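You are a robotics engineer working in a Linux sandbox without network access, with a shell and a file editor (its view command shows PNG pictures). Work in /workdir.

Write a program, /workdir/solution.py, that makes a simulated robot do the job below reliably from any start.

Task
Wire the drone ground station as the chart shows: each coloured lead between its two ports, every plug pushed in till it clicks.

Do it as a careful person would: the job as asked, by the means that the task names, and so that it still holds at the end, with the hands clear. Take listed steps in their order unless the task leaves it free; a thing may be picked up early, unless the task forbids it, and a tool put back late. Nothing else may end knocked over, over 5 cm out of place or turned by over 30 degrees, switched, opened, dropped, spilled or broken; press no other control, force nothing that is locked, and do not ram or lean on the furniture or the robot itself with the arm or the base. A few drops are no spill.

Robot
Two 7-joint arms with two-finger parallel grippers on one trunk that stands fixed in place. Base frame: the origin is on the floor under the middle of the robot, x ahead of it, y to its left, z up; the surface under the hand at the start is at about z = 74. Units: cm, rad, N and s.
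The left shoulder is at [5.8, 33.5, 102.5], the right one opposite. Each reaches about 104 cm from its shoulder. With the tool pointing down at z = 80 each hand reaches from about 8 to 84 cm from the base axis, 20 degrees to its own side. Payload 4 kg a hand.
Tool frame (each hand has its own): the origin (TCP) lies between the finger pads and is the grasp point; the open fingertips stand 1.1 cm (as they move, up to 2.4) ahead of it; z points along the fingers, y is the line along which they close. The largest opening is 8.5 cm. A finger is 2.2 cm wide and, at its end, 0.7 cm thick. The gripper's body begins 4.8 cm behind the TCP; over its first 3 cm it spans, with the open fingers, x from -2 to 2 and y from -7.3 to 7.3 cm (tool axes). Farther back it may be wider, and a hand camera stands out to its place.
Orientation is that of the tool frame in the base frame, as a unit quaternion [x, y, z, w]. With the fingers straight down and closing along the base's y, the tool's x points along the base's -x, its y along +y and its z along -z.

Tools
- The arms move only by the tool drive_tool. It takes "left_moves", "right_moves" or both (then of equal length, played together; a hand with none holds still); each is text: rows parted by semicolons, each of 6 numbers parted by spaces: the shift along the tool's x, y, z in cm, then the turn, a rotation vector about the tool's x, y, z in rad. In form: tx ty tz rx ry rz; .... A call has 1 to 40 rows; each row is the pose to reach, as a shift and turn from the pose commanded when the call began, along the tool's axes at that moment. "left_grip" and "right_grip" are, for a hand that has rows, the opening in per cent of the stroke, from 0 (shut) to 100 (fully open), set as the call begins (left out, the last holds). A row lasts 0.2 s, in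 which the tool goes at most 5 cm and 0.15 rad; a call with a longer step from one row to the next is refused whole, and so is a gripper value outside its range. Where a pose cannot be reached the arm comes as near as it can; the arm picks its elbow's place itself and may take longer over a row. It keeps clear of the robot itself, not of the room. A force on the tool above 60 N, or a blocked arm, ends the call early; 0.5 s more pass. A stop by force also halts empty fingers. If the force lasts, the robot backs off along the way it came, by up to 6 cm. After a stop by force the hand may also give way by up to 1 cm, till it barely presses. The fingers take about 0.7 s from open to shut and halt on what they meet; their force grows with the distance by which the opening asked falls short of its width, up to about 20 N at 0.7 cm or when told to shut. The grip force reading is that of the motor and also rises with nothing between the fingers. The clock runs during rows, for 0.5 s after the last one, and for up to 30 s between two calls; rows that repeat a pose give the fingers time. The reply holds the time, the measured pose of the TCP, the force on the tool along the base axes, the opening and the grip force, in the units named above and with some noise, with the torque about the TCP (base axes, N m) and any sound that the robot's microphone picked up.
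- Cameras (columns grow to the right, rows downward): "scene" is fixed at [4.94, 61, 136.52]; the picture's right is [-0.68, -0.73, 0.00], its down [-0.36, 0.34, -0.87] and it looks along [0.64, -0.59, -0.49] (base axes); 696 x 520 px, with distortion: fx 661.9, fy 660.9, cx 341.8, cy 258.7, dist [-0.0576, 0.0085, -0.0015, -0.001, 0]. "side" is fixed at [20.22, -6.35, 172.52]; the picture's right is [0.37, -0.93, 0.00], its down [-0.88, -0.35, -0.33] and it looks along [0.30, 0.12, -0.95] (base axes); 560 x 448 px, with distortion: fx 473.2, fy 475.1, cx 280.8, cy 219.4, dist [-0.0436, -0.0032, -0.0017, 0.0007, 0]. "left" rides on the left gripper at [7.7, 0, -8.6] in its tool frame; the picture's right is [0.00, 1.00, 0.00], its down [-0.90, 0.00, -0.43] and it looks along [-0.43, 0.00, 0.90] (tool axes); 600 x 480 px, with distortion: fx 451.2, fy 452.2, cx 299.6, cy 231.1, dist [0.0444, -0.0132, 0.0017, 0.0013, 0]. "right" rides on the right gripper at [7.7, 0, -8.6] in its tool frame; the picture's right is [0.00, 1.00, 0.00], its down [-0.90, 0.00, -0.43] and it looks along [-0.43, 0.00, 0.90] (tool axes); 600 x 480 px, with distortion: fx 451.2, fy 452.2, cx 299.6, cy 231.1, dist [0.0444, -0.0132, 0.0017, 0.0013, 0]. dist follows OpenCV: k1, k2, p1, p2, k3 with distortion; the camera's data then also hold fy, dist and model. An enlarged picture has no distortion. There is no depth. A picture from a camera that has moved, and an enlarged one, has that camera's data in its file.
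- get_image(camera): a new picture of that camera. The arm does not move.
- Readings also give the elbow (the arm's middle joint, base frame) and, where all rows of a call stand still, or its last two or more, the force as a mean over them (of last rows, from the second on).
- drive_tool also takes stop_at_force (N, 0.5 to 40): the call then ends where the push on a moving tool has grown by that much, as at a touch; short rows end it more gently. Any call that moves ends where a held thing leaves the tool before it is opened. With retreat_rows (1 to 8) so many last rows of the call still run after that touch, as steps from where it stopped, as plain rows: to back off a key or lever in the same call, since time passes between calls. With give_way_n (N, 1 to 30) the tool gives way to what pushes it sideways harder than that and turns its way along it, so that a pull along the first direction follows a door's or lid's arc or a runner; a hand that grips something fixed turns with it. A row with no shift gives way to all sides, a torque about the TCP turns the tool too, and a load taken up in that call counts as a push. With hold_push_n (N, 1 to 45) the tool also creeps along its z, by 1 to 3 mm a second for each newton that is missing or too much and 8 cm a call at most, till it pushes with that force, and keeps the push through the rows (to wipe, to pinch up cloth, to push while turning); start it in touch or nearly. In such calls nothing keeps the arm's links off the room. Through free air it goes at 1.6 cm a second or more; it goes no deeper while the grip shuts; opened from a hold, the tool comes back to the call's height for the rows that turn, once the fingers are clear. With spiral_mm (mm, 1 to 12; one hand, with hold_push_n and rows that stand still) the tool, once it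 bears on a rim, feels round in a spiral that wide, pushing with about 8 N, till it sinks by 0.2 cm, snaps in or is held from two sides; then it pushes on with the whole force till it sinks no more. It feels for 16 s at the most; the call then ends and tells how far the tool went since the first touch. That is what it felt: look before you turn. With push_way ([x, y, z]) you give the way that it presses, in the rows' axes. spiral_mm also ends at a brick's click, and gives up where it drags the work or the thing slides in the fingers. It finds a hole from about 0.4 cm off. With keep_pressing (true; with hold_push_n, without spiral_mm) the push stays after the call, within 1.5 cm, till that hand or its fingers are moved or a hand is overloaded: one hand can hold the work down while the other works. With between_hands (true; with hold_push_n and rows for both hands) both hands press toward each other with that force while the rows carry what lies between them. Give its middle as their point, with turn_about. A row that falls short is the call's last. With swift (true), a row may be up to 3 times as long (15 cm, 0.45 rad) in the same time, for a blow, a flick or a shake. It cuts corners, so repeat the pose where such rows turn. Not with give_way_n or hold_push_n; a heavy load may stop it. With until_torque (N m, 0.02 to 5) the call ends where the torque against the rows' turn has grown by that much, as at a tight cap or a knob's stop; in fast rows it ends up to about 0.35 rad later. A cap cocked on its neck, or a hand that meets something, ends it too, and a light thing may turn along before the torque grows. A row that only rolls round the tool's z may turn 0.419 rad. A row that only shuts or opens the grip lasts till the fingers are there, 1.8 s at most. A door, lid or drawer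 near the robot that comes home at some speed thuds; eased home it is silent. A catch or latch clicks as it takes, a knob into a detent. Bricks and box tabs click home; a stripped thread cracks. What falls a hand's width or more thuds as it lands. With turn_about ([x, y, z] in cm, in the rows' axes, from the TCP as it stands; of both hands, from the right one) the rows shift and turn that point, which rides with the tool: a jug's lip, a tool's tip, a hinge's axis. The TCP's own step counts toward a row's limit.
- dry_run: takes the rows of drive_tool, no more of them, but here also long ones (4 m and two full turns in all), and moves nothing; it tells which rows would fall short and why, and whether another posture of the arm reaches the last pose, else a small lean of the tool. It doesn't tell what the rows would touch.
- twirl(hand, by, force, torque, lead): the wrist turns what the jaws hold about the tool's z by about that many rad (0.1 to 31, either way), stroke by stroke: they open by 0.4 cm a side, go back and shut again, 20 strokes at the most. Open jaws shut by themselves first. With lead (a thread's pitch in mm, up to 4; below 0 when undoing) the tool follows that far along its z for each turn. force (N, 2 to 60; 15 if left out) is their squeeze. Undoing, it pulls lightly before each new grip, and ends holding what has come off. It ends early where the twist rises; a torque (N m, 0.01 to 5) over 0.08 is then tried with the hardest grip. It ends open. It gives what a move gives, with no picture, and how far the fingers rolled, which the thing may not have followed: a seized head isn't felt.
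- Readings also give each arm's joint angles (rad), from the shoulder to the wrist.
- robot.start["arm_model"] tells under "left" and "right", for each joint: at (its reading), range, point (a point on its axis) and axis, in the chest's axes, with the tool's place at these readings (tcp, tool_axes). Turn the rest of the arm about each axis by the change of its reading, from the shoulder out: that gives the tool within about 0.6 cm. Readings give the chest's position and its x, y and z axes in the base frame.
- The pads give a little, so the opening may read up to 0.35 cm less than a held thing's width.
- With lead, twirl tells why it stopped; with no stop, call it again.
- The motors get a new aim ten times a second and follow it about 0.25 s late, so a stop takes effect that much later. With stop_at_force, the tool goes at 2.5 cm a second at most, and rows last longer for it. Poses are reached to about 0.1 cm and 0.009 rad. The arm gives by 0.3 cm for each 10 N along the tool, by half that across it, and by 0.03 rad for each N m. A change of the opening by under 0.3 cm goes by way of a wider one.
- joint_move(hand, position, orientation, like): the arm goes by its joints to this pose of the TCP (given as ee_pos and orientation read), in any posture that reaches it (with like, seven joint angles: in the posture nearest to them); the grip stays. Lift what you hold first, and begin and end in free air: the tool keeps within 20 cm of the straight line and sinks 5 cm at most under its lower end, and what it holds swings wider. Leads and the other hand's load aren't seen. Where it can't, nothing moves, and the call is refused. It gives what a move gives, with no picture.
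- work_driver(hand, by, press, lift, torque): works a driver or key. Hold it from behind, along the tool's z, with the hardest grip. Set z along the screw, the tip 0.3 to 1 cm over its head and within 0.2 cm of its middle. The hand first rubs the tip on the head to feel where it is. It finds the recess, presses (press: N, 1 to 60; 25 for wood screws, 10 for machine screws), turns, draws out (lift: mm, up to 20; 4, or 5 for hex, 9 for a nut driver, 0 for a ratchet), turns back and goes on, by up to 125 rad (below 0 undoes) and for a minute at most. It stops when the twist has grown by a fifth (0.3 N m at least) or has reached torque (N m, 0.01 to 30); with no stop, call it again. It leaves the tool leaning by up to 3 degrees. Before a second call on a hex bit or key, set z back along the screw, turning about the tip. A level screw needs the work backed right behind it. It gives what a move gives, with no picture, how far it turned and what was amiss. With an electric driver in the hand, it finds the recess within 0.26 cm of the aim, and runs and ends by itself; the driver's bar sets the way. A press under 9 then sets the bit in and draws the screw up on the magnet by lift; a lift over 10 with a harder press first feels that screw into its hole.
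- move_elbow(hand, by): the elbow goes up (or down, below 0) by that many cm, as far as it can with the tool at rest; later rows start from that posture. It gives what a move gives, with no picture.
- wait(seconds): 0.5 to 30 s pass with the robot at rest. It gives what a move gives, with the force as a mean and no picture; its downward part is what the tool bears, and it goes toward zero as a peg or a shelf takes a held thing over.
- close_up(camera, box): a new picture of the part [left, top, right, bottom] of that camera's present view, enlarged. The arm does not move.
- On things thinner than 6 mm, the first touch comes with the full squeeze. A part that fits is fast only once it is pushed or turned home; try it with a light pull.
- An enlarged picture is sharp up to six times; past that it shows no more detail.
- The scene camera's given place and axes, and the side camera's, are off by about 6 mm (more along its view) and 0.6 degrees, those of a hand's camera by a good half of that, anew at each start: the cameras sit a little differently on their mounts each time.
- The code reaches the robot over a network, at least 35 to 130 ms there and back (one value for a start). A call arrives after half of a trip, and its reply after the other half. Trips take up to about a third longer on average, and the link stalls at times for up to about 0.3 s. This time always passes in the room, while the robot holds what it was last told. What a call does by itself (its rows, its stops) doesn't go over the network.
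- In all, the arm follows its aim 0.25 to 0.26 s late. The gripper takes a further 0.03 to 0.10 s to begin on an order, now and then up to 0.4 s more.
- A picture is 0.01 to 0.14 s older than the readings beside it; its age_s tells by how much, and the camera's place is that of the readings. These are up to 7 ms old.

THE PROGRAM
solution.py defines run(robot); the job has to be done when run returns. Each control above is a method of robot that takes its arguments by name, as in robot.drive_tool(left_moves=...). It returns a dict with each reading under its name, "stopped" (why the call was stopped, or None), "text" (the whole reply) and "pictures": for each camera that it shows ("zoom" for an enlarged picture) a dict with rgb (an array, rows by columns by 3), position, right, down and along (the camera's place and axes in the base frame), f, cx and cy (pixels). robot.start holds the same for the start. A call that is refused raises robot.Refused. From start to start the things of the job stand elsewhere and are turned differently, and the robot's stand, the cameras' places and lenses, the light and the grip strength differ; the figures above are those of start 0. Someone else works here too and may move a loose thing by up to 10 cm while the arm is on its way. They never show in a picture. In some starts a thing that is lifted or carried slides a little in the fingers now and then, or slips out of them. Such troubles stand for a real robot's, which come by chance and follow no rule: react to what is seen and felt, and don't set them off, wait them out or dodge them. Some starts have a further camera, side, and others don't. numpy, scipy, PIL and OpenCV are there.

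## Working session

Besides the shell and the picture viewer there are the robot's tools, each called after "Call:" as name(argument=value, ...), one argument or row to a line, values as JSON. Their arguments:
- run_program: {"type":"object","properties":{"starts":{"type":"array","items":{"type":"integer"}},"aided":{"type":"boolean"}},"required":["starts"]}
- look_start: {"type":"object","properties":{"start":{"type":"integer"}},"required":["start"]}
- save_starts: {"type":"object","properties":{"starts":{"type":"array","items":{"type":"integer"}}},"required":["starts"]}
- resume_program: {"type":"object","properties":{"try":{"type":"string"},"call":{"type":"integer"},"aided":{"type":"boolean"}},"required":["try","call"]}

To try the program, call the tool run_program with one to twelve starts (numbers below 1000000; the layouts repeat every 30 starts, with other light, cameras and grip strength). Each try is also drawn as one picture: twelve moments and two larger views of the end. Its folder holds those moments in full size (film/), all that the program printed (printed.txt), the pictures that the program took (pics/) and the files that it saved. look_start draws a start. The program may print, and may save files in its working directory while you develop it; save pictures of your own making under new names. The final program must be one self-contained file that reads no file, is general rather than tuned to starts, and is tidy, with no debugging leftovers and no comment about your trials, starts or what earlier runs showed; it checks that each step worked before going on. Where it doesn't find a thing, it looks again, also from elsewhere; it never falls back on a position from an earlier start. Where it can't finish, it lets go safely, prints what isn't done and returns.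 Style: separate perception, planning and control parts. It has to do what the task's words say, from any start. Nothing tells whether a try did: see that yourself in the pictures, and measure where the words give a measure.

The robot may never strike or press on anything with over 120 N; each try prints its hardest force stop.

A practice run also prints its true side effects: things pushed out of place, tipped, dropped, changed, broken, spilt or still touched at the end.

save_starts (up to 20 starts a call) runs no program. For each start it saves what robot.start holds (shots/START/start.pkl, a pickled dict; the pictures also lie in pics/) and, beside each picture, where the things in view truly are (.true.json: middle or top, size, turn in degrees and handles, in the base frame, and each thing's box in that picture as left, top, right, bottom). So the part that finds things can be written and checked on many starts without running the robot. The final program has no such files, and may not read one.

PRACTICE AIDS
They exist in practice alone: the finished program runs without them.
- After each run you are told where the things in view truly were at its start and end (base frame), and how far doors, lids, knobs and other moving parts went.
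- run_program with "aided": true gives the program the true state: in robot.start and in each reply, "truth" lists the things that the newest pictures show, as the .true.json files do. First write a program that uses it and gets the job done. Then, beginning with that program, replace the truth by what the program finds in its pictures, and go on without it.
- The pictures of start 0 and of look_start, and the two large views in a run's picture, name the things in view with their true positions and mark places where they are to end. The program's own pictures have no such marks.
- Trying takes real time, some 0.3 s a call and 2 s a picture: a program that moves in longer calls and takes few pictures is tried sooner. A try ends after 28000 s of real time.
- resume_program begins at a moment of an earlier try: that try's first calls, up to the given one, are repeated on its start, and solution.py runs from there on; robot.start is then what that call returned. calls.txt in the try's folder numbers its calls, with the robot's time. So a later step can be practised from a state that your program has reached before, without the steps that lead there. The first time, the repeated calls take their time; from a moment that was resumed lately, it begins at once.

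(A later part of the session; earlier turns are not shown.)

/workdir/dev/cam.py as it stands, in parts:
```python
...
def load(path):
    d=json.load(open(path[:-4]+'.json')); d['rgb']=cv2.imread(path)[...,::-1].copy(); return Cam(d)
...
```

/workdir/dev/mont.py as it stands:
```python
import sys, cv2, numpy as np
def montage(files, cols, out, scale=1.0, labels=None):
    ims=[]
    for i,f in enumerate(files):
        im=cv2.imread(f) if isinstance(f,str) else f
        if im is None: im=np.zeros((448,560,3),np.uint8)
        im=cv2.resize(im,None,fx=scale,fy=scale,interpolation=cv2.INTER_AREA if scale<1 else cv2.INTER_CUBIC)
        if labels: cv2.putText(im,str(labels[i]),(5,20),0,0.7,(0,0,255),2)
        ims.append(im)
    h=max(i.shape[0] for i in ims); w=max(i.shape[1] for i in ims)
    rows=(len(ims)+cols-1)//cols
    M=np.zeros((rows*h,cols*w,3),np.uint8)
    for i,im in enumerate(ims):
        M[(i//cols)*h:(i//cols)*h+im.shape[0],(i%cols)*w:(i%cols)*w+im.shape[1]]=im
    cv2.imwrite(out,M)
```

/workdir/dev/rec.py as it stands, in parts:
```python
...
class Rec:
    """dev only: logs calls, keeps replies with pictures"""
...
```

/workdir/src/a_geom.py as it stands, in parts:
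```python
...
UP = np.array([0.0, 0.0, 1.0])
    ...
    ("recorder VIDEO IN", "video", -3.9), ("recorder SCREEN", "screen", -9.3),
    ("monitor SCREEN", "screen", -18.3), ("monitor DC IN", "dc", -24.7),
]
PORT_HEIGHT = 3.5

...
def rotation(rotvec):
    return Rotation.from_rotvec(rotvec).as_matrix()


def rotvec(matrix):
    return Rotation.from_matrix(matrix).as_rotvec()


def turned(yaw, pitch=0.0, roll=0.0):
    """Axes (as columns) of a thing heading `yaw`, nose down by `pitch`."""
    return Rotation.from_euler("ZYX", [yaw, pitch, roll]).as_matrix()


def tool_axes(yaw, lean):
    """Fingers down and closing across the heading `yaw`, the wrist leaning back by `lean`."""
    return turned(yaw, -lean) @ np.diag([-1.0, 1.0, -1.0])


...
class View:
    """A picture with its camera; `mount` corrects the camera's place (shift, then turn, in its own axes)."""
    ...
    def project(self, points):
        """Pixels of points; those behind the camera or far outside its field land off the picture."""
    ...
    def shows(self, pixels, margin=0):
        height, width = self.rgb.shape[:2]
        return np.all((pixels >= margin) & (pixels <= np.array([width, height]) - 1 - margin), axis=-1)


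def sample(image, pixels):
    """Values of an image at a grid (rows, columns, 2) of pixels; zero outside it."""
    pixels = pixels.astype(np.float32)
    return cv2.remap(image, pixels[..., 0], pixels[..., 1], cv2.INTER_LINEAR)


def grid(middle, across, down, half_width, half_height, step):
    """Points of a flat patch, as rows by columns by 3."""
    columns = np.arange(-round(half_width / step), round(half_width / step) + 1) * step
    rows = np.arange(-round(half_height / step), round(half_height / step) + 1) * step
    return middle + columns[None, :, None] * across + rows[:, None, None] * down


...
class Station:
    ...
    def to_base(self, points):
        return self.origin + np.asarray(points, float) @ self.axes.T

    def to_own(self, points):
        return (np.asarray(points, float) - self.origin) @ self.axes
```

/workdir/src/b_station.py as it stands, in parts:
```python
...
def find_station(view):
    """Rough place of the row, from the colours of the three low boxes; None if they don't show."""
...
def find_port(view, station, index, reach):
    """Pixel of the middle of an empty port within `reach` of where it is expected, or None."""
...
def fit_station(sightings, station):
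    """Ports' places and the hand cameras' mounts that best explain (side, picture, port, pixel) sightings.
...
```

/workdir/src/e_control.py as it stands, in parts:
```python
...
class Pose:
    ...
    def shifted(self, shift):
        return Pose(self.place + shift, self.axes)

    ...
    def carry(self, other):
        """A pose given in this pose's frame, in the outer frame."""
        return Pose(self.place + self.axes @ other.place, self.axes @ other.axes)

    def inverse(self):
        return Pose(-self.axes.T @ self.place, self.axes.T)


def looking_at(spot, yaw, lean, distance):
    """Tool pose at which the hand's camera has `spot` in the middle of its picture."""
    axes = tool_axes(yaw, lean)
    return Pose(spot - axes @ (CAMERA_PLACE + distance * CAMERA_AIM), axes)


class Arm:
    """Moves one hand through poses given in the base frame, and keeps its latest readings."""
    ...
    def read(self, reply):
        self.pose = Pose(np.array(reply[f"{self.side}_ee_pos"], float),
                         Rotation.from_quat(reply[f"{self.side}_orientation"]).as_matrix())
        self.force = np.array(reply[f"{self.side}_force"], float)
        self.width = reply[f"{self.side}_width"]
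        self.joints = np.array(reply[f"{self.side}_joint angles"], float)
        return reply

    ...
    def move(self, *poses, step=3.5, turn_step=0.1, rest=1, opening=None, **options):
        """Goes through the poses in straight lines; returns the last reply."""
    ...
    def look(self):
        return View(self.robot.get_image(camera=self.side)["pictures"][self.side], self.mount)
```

Call:
run_program(
  starts=[3],
  aided=true,
)

```text
start 3: the program ran to its end; ended at 42 s after 25 calls; force stops 0; side effects: none; picture: runs/006_start3/film.png
truly, at the start (base frame, cm): black lead middle [21.8, 13.8, 74.2]; black plug middle [35.6, 34.4, 74.7], turned -94.0 degrees; black plug middle [32.6, -8.5, 74.7], turned -94.0 degrees; yellow lead middle [27.0, 11.2, 74.3]; yellow plug middle [35.9, 28.9, 74.7], turned -83.0 degrees; yellow plug middle [39.9, -3.9, 74.7], turned -83.0 degrees; red lead middle [33.6, 4.2, 74.4]; red plug middle [44.4, 13.0, 74.7], turned -101.0 degrees; red plug middle [40.1, -9.6, 74.7], turned -101.0 degrees; white lead middle [37.8, 11.7, 74.3]; white plug middle [44.3, 18.3, 74.6], turned -89.0 degrees; white plug middle [44.5, 5.3, 74.6], turned -89.0 degrees; battery cell middle [40.0, -24.4, 78.0], turned -90.0 degrees; battery cell middle [34.8, -24.4, 78.0], turned -90.0 degrees; battery cell middle [45.2, -24.4, 78.0], turned -90.0 degrees; battery cell middle [40.0, -29.6, 78.0], turned -90.0 degrees
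truly, at the end (base frame, cm): 
[49.38472655 12.86844198 74.        ] 0.0
left [0, 1, 2, 3]
left [0, 1, 2, 3, 4]
left [2, 3, 4, 5]
left [2, 3, 4, 5, 6]
right [4, 5, 6, 7]
right [4, 5, 6, 7]
right [2, 3, 4, 5]
right [3, 4, 5, 6]
[48.99 13.18 74.11] 0.0001 0.1043136219807792 {'left': [0.3555, 0.0169, -0.1618, 0.0005, -0.0093, -0.0017], 'right': [0.0069, 0.2599, -0.3068, 0.0, -0.0073, 0.0015]}
[[-0.01, 0.01, 0.02, -0.0, -0.02, -0.02, -0.0, 0.02], [22.88, 17.5, 9.48, 4.08, -3.92, -9.32, -18.23, -24.66], [3.52, 3.49, 3.49, 3.5, 3.51, 3.52, 3.51, 3.47]]
```

```bash
cd /workdir; grep drive runs/006_start3/trace.txt; python3 -c "
import sys,glob; sys.path.insert(0,'dev')
from mont import *
f=sorted(glob.glob('runs/006_start3/pics/0*.png'))[4:]
montage(f,6,'dev/m.png',0.5,[x[-12:-4] for x in f])
"
```

```text
1 [3] 4.4 drive r {} [39.88, -42.12, 108.08] F [1.4, -0.8, 0.0] w 8.49 j [-1.3, 0.3, -1.3, 1.6, 0.3, 1.4, 3.1] []
2 [5] 7.7 drive l {} [38.04, 3.89, 111.81] F [-0.2, -0.3, -0.1] w 8.5 j [1.5, 0.8, 1.9, 1.3, -0.9, 2.0, -3.1] []
4 [8] 10.9 drive l {} [41.44, 23.13, 88.82] F [0.3, 0.9, 0.4] w 8.5 j [1.5, 1.2, 1.9, 2.3, -1.2, 1.2, -2.7] []
6 [11] 13.6 drive l {} [45.04, 25.94, 94.32] F [-0.5, -0.3, -0.1] w 8.5 j [1.1, 0.9, 1.7, 1.9, -0.9, 1.5, -2.4] []
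8 [14] 15.9 drive l {} [40.85, 13.89, 87.78] F [0.2, -0.6, 0.1] w 8.5 j [1.7, 1.1, 1.8, 2.4, -1.4, 1.1, -2.4] []
10 [16] 18.5 drive l {} [43.94, 16.89, 92.58] F [0.1, -0.5, -0.4] w 8.5 j [1.3, 0.9, 1.7, 2.0, -1.0, 1.3, -2.0] []
12 [19] 21.1 drive l {} [35.31, 12.69, 110.95] F [-1.0, 0.0, -0.6] w 8.5 j [1.3, 0.7, 1.6, 1.4, -0.6, 2.0, -2.9] []
14 [23] 23.8 drive l {} [39.85, 41.9, 108.04] F [0.1, 0.8, 0.7] w 8.5 j [0.9, 0.4, 1.7, 1.7, -0.4, 1.5, -2.4] []
15 [26] 27.8 drive r {} [41.47, 0.73, 88.7] F [-0.3, 0.5, 0.0] w 8.49 j [0.6, 0.7, -0.7, 1.7, 1.0, 1.2, 0.9] []
17 [29] 30.4 drive r {} [45.11, -2.11, 94.16] F [-0.1, -0.3, -0.1] w 8.49 j [0.1, 0.8, -1.1, 1.5, 0.7, 1.3, 1.9] []
19 [32] 32.7 drive r {} [40.62, 9.96, 87.62] F [-0.2, 0.5, -0.1] w 8.49 j [0.7, 0.8, -0.7, 1.7, 1.2, 1.1, 1.2] []
21 [35] 35.4 drive r {} [43.82, 6.85, 92.62] F [-0.7, -0.4, 0.4] w 8.49 j [0.3, 0.8, -1.1, 1.5, 0.9, 1.2, 2.2] []
23 [38] 37.9 drive r {} [35.33, 12.85, 111.2] F [-1.8, -0.6, -0.5] w 8.49 j [0.7, 0.9, -1.0, 0.5, 0.5, 2.0, 1.9] []
25 [42] 41.9 drive r {} [39.96, -41.83, 108.12] F [-0.4, 0.3, -0.5] w 8.49 j [-1.3, 0.5, -1.6, 1.6, 0.5, 1.6, 2.8] []
```

View /workdir/dev/m.png

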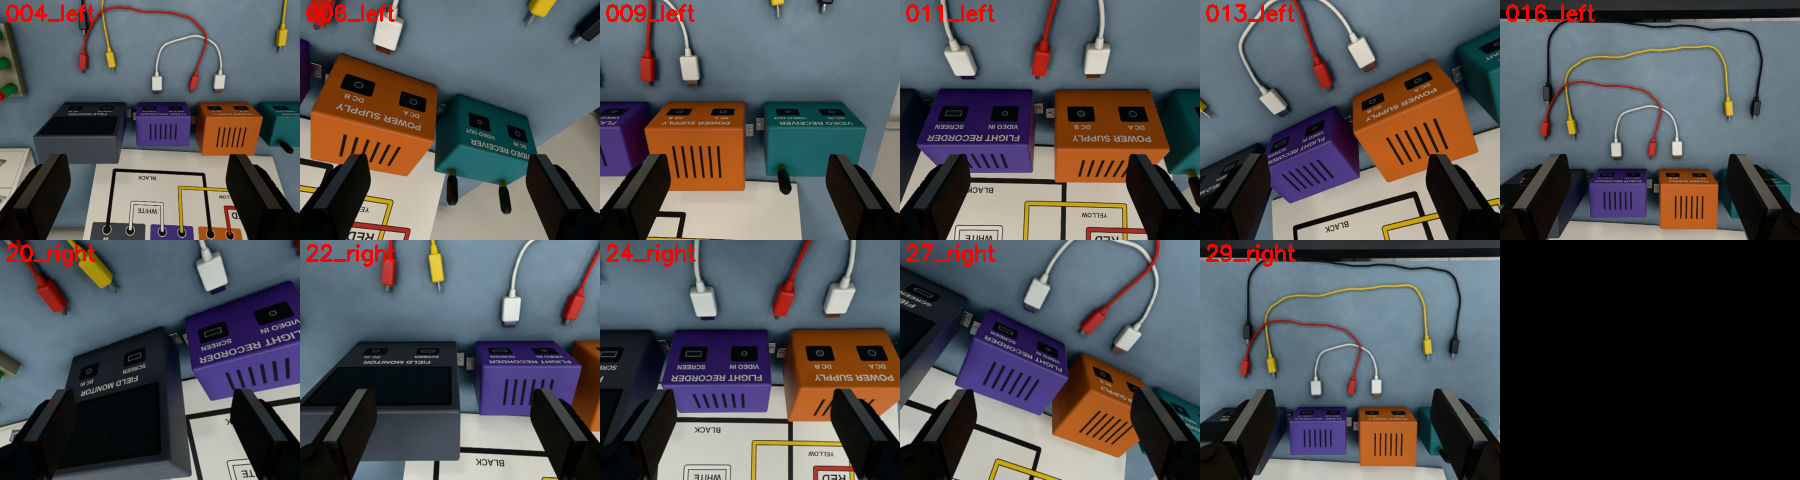

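```bash
cd /workdir; sed -i 's/^PORT_HEIGHT = 3.5/PORT_HEIGHT = 3.6/; s/("monitor SCREEN", "screen", -18.3), ("monitor DC IN", "dc", -24.7)/("monitor SCREEN", "screen", -18.22), ("monitor DC IN", "dc", -24.62)/' src/a_geom.py
cat > dev/t2.py <<'E'
import sys,time,pickle,json,os; sys.path.insert(0,'dev')
exec(open('src/a_geom.py').read()+open('src/b_station.py').read())
def table_colour(rgb):
    f=cv2.GaussianBlur(rgb,(0,0),2)[::4,::4].reshape(-1,3).astype(np.float32)+2
    hsv=cv2.cvtColor(f[None]/257,cv2.COLOR_RGB2HSV)[0]
    m=(hsv[:,0]>170)&(hsv[:,0]<235)&(hsv[:,1]>0.05)&(hsv[:,1]<0.5)&(hsv[:,2]>0.27)
    return np.median(f[m],0)
D={k:[] for k in ('red','yellow','white','black','table')}
for i in range(30):
    d=pickle.load(open(f'shots/{i}/start.pkl','rb'))
    for c in ('left','right'):
        fn=f'shots/{i}/pics/000_{c}.true.json'
        if not os.path.exists(fn): continue
        v=View(d['pictures'][c]); tc=table_colour(v.rgb)
        if i%3==0: print(i,c,tc,end='; ')
        im=np.log((cv2.GaussianBlur(v.rgb.astype(np.float32),(0,0),0.8)+4)/(tc+2))
        for t in json.load(open(fn))['things']:
            if 'plug' not in t['name']: continue
            A=turned(np.radians(t['yaw']+90)); p=np.array(t['centre'])+[0,0,0.3]
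            px=v.project(grid(p,A[:,0],A[:,1],0.8,0.2,0.2))
            if not v.shows(px,5).all() or px[...,1].max()>290: continue
            D[t['name'].split()[0]].append(np.median(sample(im,px).reshape(-1,3),0))
            for sg in(-1,1):
                px=v.project(grid(p+sg*1.6*A[:,1],A[:,0],A[:,1],0.8,0.0,0.2)); D['table'].append(np.median(sample(im,px).reshape(-1,3),0))
print()
for k,x in D.items():
    x=np.array(x); F=np.c_[x.mean(1),x[:,0]-x[:,2],x[:,1]-(x[:,0]+x[:,2])/2]
    print(k,len(x)); print(np.percentile(F,[0,3,25,50,75,97,100],axis=0).T.round(2))
E
python3 dev/t2.py
```

```text
0 left [139. 152. 161.]; 0 right [138. 158. 168.]; 3 left [ 85. 101. 110.]; 3 right [ 95. 115. 128.]; 6 left [103. 111. 118.]; 6 right [130. 150. 163.]; 12 left [104. 125. 143.]; 12 right [130. 153. 176.]; 15 left [114. 133. 153.]; 15 right [123. 142. 162.]; 24 left [ 99. 119. 132.]; 24 right [123. 128. 132.]; 27 left [120. 139. 151.]; 27 right [118. 134. 144.]; 
red 61
[[-1.15 -0.84 -0.58 -0.5  -0.39 -0.23 -0.15]
 [ 1.05  1.23  1.46  1.57  1.76  2.05  2.24]
 [-0.87 -0.71 -0.6  -0.56 -0.52 -0.44 -0.39]]
yellow 54
[[-0.93 -0.45 -0.07 -0.    0.07  0.15  0.17]
 [ 0.93  0.99  1.46  1.71  1.97  2.62  3.13]
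 [ 0.19  0.23  0.42  0.54  0.66  0.97  1.25]]
white 80
[[ 0.32  0.37  0.46  0.52  0.55  0.59  0.64]
 [ 0.24  0.26  0.29  0.29  0.3   0.32  0.35]
 [-0.03 -0.02 -0.02 -0.01 -0.01 -0.01  0.01]]
black 47
[[-1.28 -1.25 -1.02 -0.87 -0.7  -0.43 -0.4 ]
 [-0.25 -0.01  0.09  0.14  0.18  0.23  0.29]
 [-0.08 -0.06 -0.04 -0.03 -0.02 -0.01  0.01]]
table 484
[[-1.12 -0.66 -0.23 -0.14 -0.06  0.06  0.56]
 [-0.21 -0.12 -0.03 -0.01 -0.    0.25  0.71]
 [-0.47 -0.02 -0.01 -0.    0.    0.02  0.05]]
```

```bash
cd /workdir; cat > dev/e4.py <<'E'
SIZE={'red':(1.4,1.4,1.0),'black':(1.4,1.4,1.0),'yellow':(1.4,1.4,1.5),'white':(2.1,1.2,1.0)}
ORDER=[('yellow',1),('black',7),('red',0),('yellow',4),('red',2),('white',5),('white',6),('black',3)]
def run(robot):
    robot=Rec(robot)
    arms={s:Arm(robot,s) for s in ('left','right')}
    L,R=arms['left'],arms['right']
    def park(a): a.move(Pose(np.array([42,a.sign*42,106.]),tool_axes(0,0)),step=5,turn_step=0.14,rest=0)
    park(R)
    L.move(Pose(np.array([38,4,112.]),tool_axes(0,0)),rest=2)
    st=find_station(L.look())
    sightings=[]
    for a in (L,R):
        for along,yaw,lean,dist in ((15,0.45,0.45,25),(14,0,0,28),(2,0,0.5,24),(2,-0.5,0.15,27)):
            a.move(looking_at(st.to_base([0,a.sign*along-1,PORT_HEIGHT]),st.yaw+a.sign*yaw,lean,dist),rest=2)
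            v=a.look()
            for i in range(8):
                px=find_port(v,st,i,1.6)
                if px is not None: sightings.append((a.side,v.picture,i,px))
        if a is L: park(a)
    st,m,miss=fit_station(sightings,st)
    L.mount,R.mount=m['left'],m['right']
    print(np.round(st.origin,2),round(st.yaw,4),round(miss,2))
    _pk.dump((st.origin,st.yaw,st.ports,m),open('calib.pkl','wb'))
    def truth(r,colour):
        out=[]
        for t in r['truth']:
            if t['name']==colour+' plug':
                A=turned(np.radians(t['yaw']+90),np.radians(t['tilt']-90))
                out.append(Pose(np.array(t['centre'])-A[:,0]*(SIZE[colour][2]-1)/2,A))
        return out
    def pic(a): return robot.get_image(camera=a.side)
    def show(p): 
        e=Rotation.from_matrix(p.axes).as_euler('ZYX'); return f'{np.round(st.to_own(p.place),1).tolist()} {np.degrees(e[:2]).round().tolist()}'
    cur=R
    for k,(colour,port) in enumerate(ORDER):
        cur.move(looking_at(st.to_base([-9,cur.sign*2-1,0]),st.yaw,-0.25,46),step=5,turn_step=0.14,opening=8.5); r=pic(cur)
        free=[p for p in truth(r,colour) if np.min(np.linalg.norm(st.ports-1.4*st.inward-p.place,axis=1))>0.6]
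        first=[q for c,q in ORDER if c==colour]; leftmost=port==min(first)
        plug=max(free,key=lambda p:p.place[1]*(1 if leftmost else -1))
        a=L if (plug.place[1]+st.ports[port][1])/2>0 else R
        if port>=6: a=R if st.ports[port][1]<-5 or plug.place[1]<0 else L
        if a is not cur: park(cur); cur=a
        w,h,pin=SIZE[colour]
        own=st.to_own(plug.place)
        lean=0.45 if port>=6 or (own[1]<-11 and own[0]>-7) else 0.2
        yaw=np.arctan2(plug.axes[1,0],plug.axes[0,0])
        print(k,colour,port,a.side,'plug',show(plug),end=' ')
        if abs(yaw)>1.6: print('TOO TURNED'); continue
        A=tool_axes(yaw,lean); tip=plug.place-0.15*plug.axes[:,0]; tip[2]=st.table_z+0.12+1.1*np.sin(lean)
        g=Pose(tip-2.38*A[:,2],A)
        a.move(g.shifted([0,0,14]),g.shifted([0,0,5]),opening=w+1.2,step=4.5); pic(a)
        r=a.move(g,step=1.0,stop_at_force=5)
        if r['stopped']: print('descent stopped',round(a.pose.place[2]-g.place[2],2),end=' ')
        a.move(a.aim,opening=0,rest=2); print('w',a.width,end=' ')
        a.move(a.aim.shifted([0,0,4.5]),step=1.5); r=pic(a)
        held=a.pose.inverse().carry(min(truth(r,colour),key=lambda p:np.linalg.norm(p.place-a.pose.place)))
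        def tool_for(gap,up=0): return Pose(st.ports[port]-(1.4+gap)*st.inward+up*UP,st.axes).carry(held.inverse())
        a.move(tool_for(6,1.7),step=2,turn_step=0.08); r=pic(a)
        h2=a.pose.inverse().carry(min(truth(r,colour),key=lambda p:np.linalg.norm(p.place-a.pose.place)))
        print('slip',np.round(h2.place-held.place,1),np.round(rotvec(h2.axes@held.axes.T),2),'F',a.force,end=' '); held=h2
        held=Pose(held.place*[1,0,1],rotation([0,np.arctan2(held.axes[2,0],-held.axes[0,0]),0])@np.diag([-1.,1,-1]))
        a.move(tool_for(pin+1.2),tool_for(pin+0.4),step=1.5)
        a.move(a.aim.shifted(tool_for(pin+0.4).place-a.pose.place)); pic(a)
        if k%2:
            r=a.move(a.aim,rest=2,hold_push_n=18,spiral_mm=4,push_way=(a.aim.axes.T@st.inward).round(4).tolist())
        else:
            r=a.move(a.aim.shifted((pin+0.4+1.8)*st.inward),step=0.25,stop_at_force=16)
        print('snap' in r['text'],a.force,'gap',np.round(st.axes.T@(tool_for(0).place-a.pose.place),2),end=' ')
        a.move(a.pose.shifted(-0.4*st.inward),step=0.2,rest=2); print('pull',a.force,end=' ')
        a.move(a.aim.shifted(0.4*st.inward),rest=0)
        a.move(a.aim,opening=w+1.2,rest=1)
        a.move(a.aim.shifted([-1,0,5]),step=2); r=pic(a)
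        print([show(p) for p in truth(r,colour)][:2],flush=True)
        a.move(a.aim.shifted([-5,0,12]),step=5,rest=0)
    cur.move(looking_at(st.to_base([-9,cur.sign*2-1,0]),st.yaw,-0.25,46),step=5,turn_step=0.14,opening=8.5); r=pic(cur)
E
cat src/a_geom.py src/b_station.py src/e_control.py dev/rec.py dev/e4.py > solution.py
```

```text
(no output)
```

Call:
run_program(
  starts=[0],
  aided=true,
)

```text
start 0: the program ran to its end; ended at 256 s after 171 calls; force stops 1, the hardest at 60 N; side effects: none; picture: runs/007_start0/film.png
truly, at the start (base frame, cm): black lead middle [41.0, 5.6, 74.3]; black plug middle [59.0, 23.0, 74.7], turned -106.0 degrees; black plug middle [47.3, -18.4, 74.7], turned -106.0 degrees; yellow lead middle [45.3, 1.3, 74.3]; yellow plug middle [58.0, 17.4, 74.7], turned -91.0 degrees; yellow plug middle [53.8, -15.2, 74.7], turned -89.0 degrees; red lead middle [43.8, -2.4, 74.3]; red plug middle [48.2, 10.9, 74.7], turned -74.0 degrees; red plug middle [56.5, -10.0, 74.7], turned -71.0 degrees; white lead middle [47.2, 2.9, 74.3]; white plug middle [54.9, 8.0, 74.6], turned -101.0 degrees; white plug middle [52.4, -4.8, 74.6], turned -101.0 degrees; battery cell middle [49.8, -34.4, 78.0], turned -90.0 degrees; battery cell middle [55.0, -34.4, 78.0], turned -90.0 degrees; battery cell middle [60.2, -34.4, 78.0], turned -90.0 degrees; battery cell middle [49.8, -39.6, 78.0], turned -90.0 degrees
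truly, at the end (base frame, cm): black lead middle [48.7, 0.0, 74.7]; black plug middle [58.8, 22.7, 74.7], turned -86.0 degrees; black plug middle [62.5, -21.5, 77.6], turned -90.0 degrees; yellow lead middle [52.9, 6.4, 74.8]; yellow plug middle [62.7, 20.6, 77.5], turned -90.0 degrees; yellow plug middle [63.1, 2.4, 75.4], turned -44.0 degrees; red lead middle [52.5, 19.3, 75.7]; red plug middle [62.5, 26.0, 77.6], turned -90.0 degrees; red plug middle [62.5, 12.6, 77.5], turned -90.0 degrees; white lead middle [56.9, -9.2, 75.9]; white plug middle [62.5, -6.2, 77.6], turned -90.0 degrees; white plug middle [57.1, -4.1, 74.7], turned 27.0 degrees; battery cell middle [49.8, -39.6, 78.0], turned -90.0 degrees; battery cell middle [49.8, -34.4, 78.0], turned -90.0 degrees; battery cell middle [55.0, -39.6, 78.0], turned -90.0 degrees; battery cell middle [55.0, -34.4, 78.0], turned -90.0 degrees
[63.96  3.08 74.01] -0.0001 0.08
0 yellow 1 left plug [-6.2, 14.3, 0.7] [-1.0, 0.0] w 1.4 slip [-0.1 -0.  -0. ] [ 0. -0. -0.] F [ 0.6 -0.8 -0.2] True [-1.2  0.3 -0.9] gap [ 0.04 -0.02  0.01] pull [ 8.3 -1.2 -4.7] ['[-1.5, 17.5, 3.6] [0.0, 1.0]', '[-10.3, -18.1, 0.7] [-15.0, 0.0]']
1 black 7 right plug [-16.7, -21.5, 0.7] [-16.0, 0.0] w 1.41 slip [ 0.1 -0.  -0. ] [-0. -0. -0.] F [ 0.4 -0.8  0.2] True [ 0.   0.6 -0.1] gap [-0.07 -0.08 -0.02] pull [ 5.4  0.2 -2.4] ['[-5.2, 19.6, 0.7] [5.0, 0.0]', '[-1.5, -24.6, 3.6] [0.0, 0.0]']
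2 red 0 left plug [-14.5, 8.3, 0.7] [18.0, 0.0] w 1.39 slip [-0.  0.  0.] [-0.    0.02 -0.02] F [-0.1  0.1 -0.1] True [-1.5  0.3 -0.5] gap [-0.01 -0.02  0.05] pull [ 5.9 -0.3 -4.1] ['[-1.5, 22.9, 3.6] [0.0, 1.0]', '[-13.6, -8.3, 0.7] [-50.0, 0.0]']
3 yellow 4 right plug [-10.3, -18.1, 0.7] [-22.0, 0.0] w 1.42 slip [-0.2 -0.1 -0.1] [ 0.04  0.85 -0.  ] F [ 0.   0.7 -0.6] False [-8.5  1.7 -1.2] gap [-0.7   0.09 -2.65] pull [-3.3 -0.4  0.2] ['[-1.5, 17.5, 3.6] [0.0, 1.0]', '[-1.2, -1.2, 1.6] [42.0, 21.0]']
4 red 2 left plug [-10.7, -5.5, 0.7] [-40.0, 0.0] w 1.41 slip [-0.  0. -0.] [0.   0.04 0.  ] F [-0.2 -0.3 -0.4] True [-1.3 -1.2  0. ] gap [ 0.02 -0.01  0.06] pull [ 6.4 -1.4 -5.5] ['[-1.5, 22.9, 3.6] [0.0, 1.0]', '[-1.5, 9.5, 3.5] [0.0, 3.0]']
5 white 5 left plug [-7.4, 5.9, 0.6] [-27.0, 0.0] w 2.1 slip [-0.   0.  -0.1] [-0.    0.03  0.  ] F [-0.1 -0.4  0.2] True [-0.7  0.4  0. ] gap [-0.01  0.05 -0.12] pull [ 6.4 -1.3 -3.1] ['[-1.5, -9.3, 3.6] [0.0, -1.0]', '[-6.9, -7.2, 0.7] [117.0, 0.0]']
6 white 6 right plug [-6.9, -7.2, 0.7] [117.0, 0.0] TOO TURNED
7 black 3 left plug [-5.2, 19.6, 0.7] [4.0, 0.0] descent stopped 2.02 w 0.0 slip [-1.5 15.4  4.9] [-0.01 -0.01 -0.07] F [ 0.2 -0.6 -0.1] False [0.2 0.6 0.5] gap [-6.65 -0.03  0.05] pull [-0.7 -1.1  0. ] ['[-5.2, 19.6, 0.7] [4.0, 0.0]', '[-1.5, -24.6, 3.6] [0.0, 0.0]']
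```

```bash
cd /workdir; cat > dev/logs.py <<'E'
import pickle,cv2,numpy as np,sys
sys.path.insert(0,'/workdir/dev')
from mont import montage
def read_log(run):
    out=[]
    with open(f'{run}/log.pkl','rb') as f:
        while True:
            try: q=pickle.load(f)
            except EOFError: break
            for c,p in q['pictures'].items():
                p['rgb']=cv2.imdecode(np.frombuffer(p.pop('png'),np.uint8),1)[...,::-1].copy(); q['cam']=c; q['pic']=p
            out.append(q)
    return out
if __name__=='__main__':
    L=read_log(sys.argv[1]); ns=[int(x) for x in sys.argv[4:]]
    if not ns: print([(q['n'],q['by'][0]) for q in L])
    else:
        S=[q for q in L if q['n'] in ns]
        montage([q['pic']['rgb'][...,::-1].copy() for q in S],int(sys.argv[2]),'/workdir/dev/m.png',float(sys.argv[3]),[q['n'] for q in S])
E
grep -n -E "stopped|felt|went|heard|get_im" runs/007_start0/trace.txt | cut -d: -f2- | sed -E 's/ j \[[^]]*\]//; s/get_image . \[\]/img/' | cut -c1-330 | tr '\n' '|' | sed 's/img|/img /g' | tr '|' '\n' | tail -28
```

```text
3 img 5 img 7 img 9 img 11 img 14 img 16 img 18 img 20 img 22 img 25 img 29 img 31 img 34 img 35 [65] 51.6 drive l {'stop_at_force': 16} [61.99, 20.6, 79.5] F [-1.2, 0.3, -0.9] w 1.4 ['heard: snap', "stopped in row 12 (left hand): the force on the tool changed by as much as was asked; the commanded pose now lies on the row's line, as far along as the tool got"]
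40 img 43 img 46 img 50 img 52 img 55 img 56 [112] 80.2 drive r {'hold_push_n': 18, 'spiral_mm': 4, 'push_way': [-0.9, 0.0, 0.43]} [61.4, -21.49, 79.62] F [0.0, 0.6, -0.1] w 1.41 ['the right tool went since the first touch: [0.72, 0.02, 0.07]', 'heard: snap', 'stopped in row 3 (right hand): it sank and bears again, or is held from two sides; the commanded pose is now th
61 img 64 img 67 img 71 img 73 img 76 img 77 [172] 109.8 drive l {'stop_at_force': 16} [61.55, 25.99, 79.59] F [-1.5, 0.3, -0.5] w 1.39 ['heard: snap', "stopped in row 11 (left hand): the force on the tool changed by as much as was asked; the commanded pose now lies on the row's line, as far along as the tool got"]
82 img 85 img 88 img 92 img 94 img 95 [217] 134.5 drive r {} [57.33, -0.46, 79.5] F [-3.5, 1.1, -12.4] w 1.42 ['stops so far: 1, the hardest at 60 N', 'stopped in row 9 (right hand): the force on the tool passed its limit at 60 N (the readings are from after the stop); the commanded pose is now the measured one']
97 img 98 [253] 143.7 drive r {'hold_push_n': 18, 'spiral_mm': 4, 'push_way': [-0.32, -0.0, 0.95]} [60.62, -0.9, 80.76] F [-8.5, 1.7, -1.2] w 1.42 ['the right tool went since the first touch: [0.03, -0.38, 1.01]', 'stops so far: 1, the hardest at 60 N']
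103 img 106 img 109 img 113 img 115 img 118 img 119 [316] 176.8 drive l {'stop_at_force': 16} [61.46, 12.6, 79.98] F [-1.3, -1.2, 0.0] w 1.41 ['heard: snap', 'stops so far: 1, the hardest at 60 N', "stopped in row 11 (left hand): the force on the tool changed by as much as was asked; the commanded pose now lies on the row's line, as far along as the tool got"]
124 img 127 img 129 img 133 img 135 img 138 img 139 [370] 203.9 drive l {'hold_push_n': 18, 'spiral_mm': 4, 'push_way': [-0.97, 0.0, 0.25]} [61.93, -6.27, 79.72] F [-0.7, 0.4, 0.0] w 2.1 ['the left tool went since the first touch: [0.78, -0.04, 0.14]', 'heard: snap', 'stops so far: 1, the hardest at 60 N', 'stopped in row 3 (left hand): it sank and bears again, or is held fro
144 img 147 img 150 img 153 img 154 [400] 226.4 drive l {'stop_at_force': 5} [58.32, 22.65, 78.7] F [0.0, 1.2, 3.0] w 2.62 ['stops so far: 1, the hardest at 60 N', "stopped in row 4 (left hand): the force on the tool changed by as much as was asked; the commanded pose now lies on the row's line, as far along as the tool got"]
157 img 159 img 162 img 168 img 171 img 
```

```bash
cd /workdir; python3 dev/logs.py runs/007_start0 4 0.75 43 64 85 92 94 106 127 147 150 153 31 55
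```

```text
(no output)
```

View /workdir/dev/m.png

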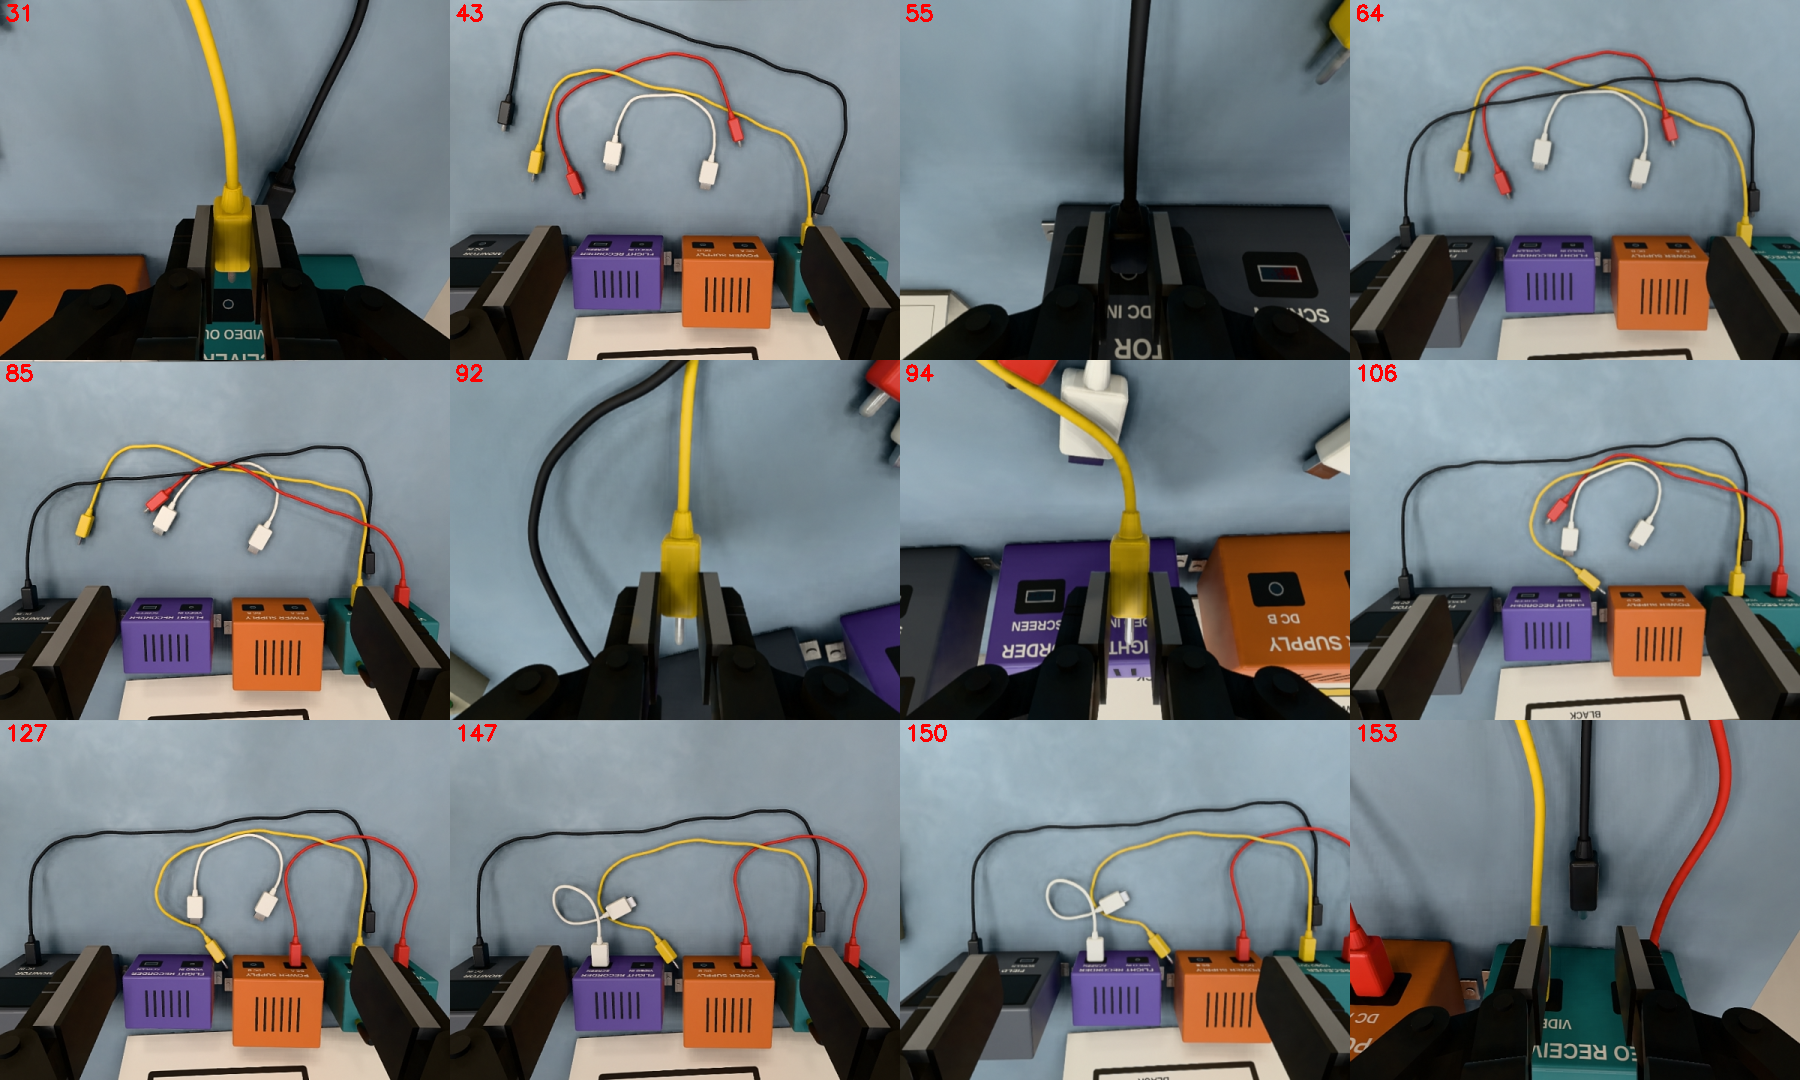

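```bash
cd /workdir; sed -n 86,95p runs/007_start0/trace.txt | cut -c1-200; cat > dev/e5.py <<'E'
def run(robot):
    a=Arm(robot,'right')
    def st(tag):
        r=robot.get_image(camera='right')
        ps=[]
        for t in r['truth']:
            if t['name']=='yellow plug':
                A=turned(np.radians(t['yaw']+90),np.radians(t['tilt']-90)); ps.append((Pose(np.array(t['centre']),A),t))
        p,t=min(ps,key=lambda p:np.linalg.norm(p[0].place-a.pose.place))
        h=a.pose.inverse().carry(p)
        w=a.read(robot.wait(seconds=1.0))
        print(tag,h.place.round(2),t['yaw'],t['tilt'],a.force,w['right_wrist_torque'],a.width,w['right_finger_force'])
    st('closed')
    for i in range(5):
        a.move(a.aim.shifted([0,0,0.9]),step=0.5); st(i)
    for i in range(4):
        a.move(a.aim.shifted([0.5,4,0]),step=2); st(i)
E
cat src/a_geom.py src/b_station.py src/e_control.py dev/e5.py > solution.py
```

```text
86 [186] 120.9 drive l {} [41.55, 42.35, 106.23] F [0.5, -0.2, -0.3] w 8.49 j [-1.2, 0.3, -1.2, 1.6, 0.3, 1.4, 3.1] []
87 [187] 123.7 drive r {'right_grip': 30.59} [53.69, -15.03, 81.38] F [-0.1, 0.2, -0.2] w 2.58 j [0.1, 0.8, -0.6, 1.8, 0.9, 0.8, 1.6] []
88 get_image r []
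89 [191] 126.7 drive r {'stop_at_force': 5} [53.65, -14.93, 76.57] F [-0.6, 0.0, 1.7] w 2.58 j [0.1, 0.8, -0.5, 1.8, 0.9, 0.7, 1.5] []
90 [192] 128.1 drive r {'right_grip': 0.0} [53.62, -15.09, 76.6] F [-1.0, -0.9, 4.0] w 1.42 j [0.1, 0.8, -0.5, 1.8, 0.9, 0.7, 1.5] []
91 [196] 129.5 drive r {} [53.7, -14.95, 81.02] F [0.4, -0.4, -0.8] w 1.42 j [0.1, 0.8, -0.6, 1.8, 0.9, 0.8, 1.6] []
92 get_image r []
93 [205] 132.1 drive r {} [55.74, -1.03, 81.78] F [0.0, 0.7, -0.6] w 1.42 j [0.6, 0.8, -0.3, 1.8, 1.5, 0.6, 1.0] []
94 get_image r []
95 [217] 134.5 drive r {} [57.33, -0.46, 79.5] F [-3.5, 1.1, -12.4] w 1.42 j [0.8, 1.1, -0.2, 2.0, 2.2, 1.3, 0.1] ['stops so far: 1, the hardest at 60 N', 'stopped in row 9 (right hand): the force on 
```

Call:
resume_program(
  try="007_start0",
  call=90,
  aided=true,
)

```text
start 0: the program ran to its end; ended at 155 s after 29 calls; force stops 0; side effects: gs yellow lead b is still touched; picture: runs/008_start0/film.png
truly, at the start (base frame, cm): black lead middle [41.0, 5.6, 74.3]; black plug middle [59.0, 23.0, 74.7], turned -106.0 degrees; black plug middle [47.3, -18.4, 74.7], turned -106.0 degrees; yellow lead middle [45.3, 1.3, 74.3]; yellow plug middle [58.0, 17.4, 74.7], turned -91.0 degrees; yellow plug middle [53.8, -15.2, 74.7], turned -89.0 degrees; red lead middle [43.8, -2.4, 74.3]; red plug middle [48.2, 10.9, 74.7], turned -74.0 degrees; red plug middle [56.5, -10.0, 74.7], turned -71.0 degrees; white lead middle [47.2, 2.9, 74.3]; white plug middle [54.9, 8.0, 74.6], turned -101.0 degrees; white plug middle [52.4, -4.8, 74.6], turned -101.0 degrees; battery cell middle [49.8, -34.4, 78.0], turned -90.0 degrees; battery cell middle [55.0, -34.4, 78.0], turned -90.0 degrees; battery cell middle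 [60.2, -34.4, 78.0], turned -90.0 degrees; battery cell middle [49.8, -39.6, 78.0], turned -90.0 degrees
truly, at the end (base frame, cm): black lead middle [48.2, 0.8, 75.0]; black plug middle [58.8, 22.8, 74.7], turned -87.0 degrees; black plug middle [62.5, -21.5, 77.6], turned -90.0 degrees; yellow lead middle [48.7, 8.9, 75.2]; yellow plug middle [62.7, 20.6, 77.6], turned -90.0 degrees; yellow plug middle [55.9, 0.9, 78.7], turned -112.0 degrees; red lead middle [49.8, 13.9, 75.3]; red plug middle [62.5, 26.0, 77.6], turned -90.0 degrees; red plug middle [49.4, -3.9, 74.7], turned -145.0 degrees; white lead middle [48.2, 5.0, 74.3]; white plug middle [55.3, 8.3, 74.6], turned -119.0 degrees; white plug middle [52.8, -4.3, 74.6], turned -121.0 degrees; wiring chart middle [84.9, 10.7, 87.3], turned -86.0 degrees; battery cell middle [55.0, -34.4, 78.0], turned -90.0 degrees; battery cell middle [49.8, -34.4, 78.0], turned -90.0 degrees; battery cell middle [60.2, -34.4, 78.0], turned -90.0 degrees
closed [-0.5   0.02  2.08] -112.0 90 [0.3 0.2 0.7] [0.03, -0.04, 0.0] 1.38 19.7
0 [-0.51 -0.04  2.05] -112.0 90 [ 0.3  0.4 -0.3] [0.0, -0.01, -0.01] 1.38 19.6
1 [-0.46  0.02  2.04] -112.0 90 [ 0.6  0.  -0.3] [-0.02, -0.01, 0.01] 1.38 19.9
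2 [-0.43 -0.04  2.48] -111.0 104 [ 0.5 -0.1 -0.6] [0.02, -0.03, -0.03] 1.38 19.9
3 [-0.49  0.02  2.46] -111.0 104 [ 0.7  0.  -0.5] [-0.03, 0.01, 0.0] 1.38 19.3
4 [-0.5   0.02  2.5 ] -111.0 104 [ 0.3 -0.6 -0.1] [0.03, -0.01, 0.01] 1.38 19.5
0 [-0.47  0.07  2.42] -111.0 104 [-0.2  0.3 -0.3] [0.01, 0.07, 0.03] 1.38 19.1
1 [-0.49 -0.05  2.53] -112.0 107 [0.6 0.6 0.4] [0.01, 0.01, 0.03] 1.38 19.5
2 [-0.47  0.03  2.49] -112.0 107 [ 0.2 -0.7  1. ] [0.0, 0.06, 0.0] 1.38 19.7
3 [-0.52 -0.02  2.48] -112.0 107 [-0.1 -0.9  0.1] [-0.03, -0.03, 0.02] 1.38 19.8
```

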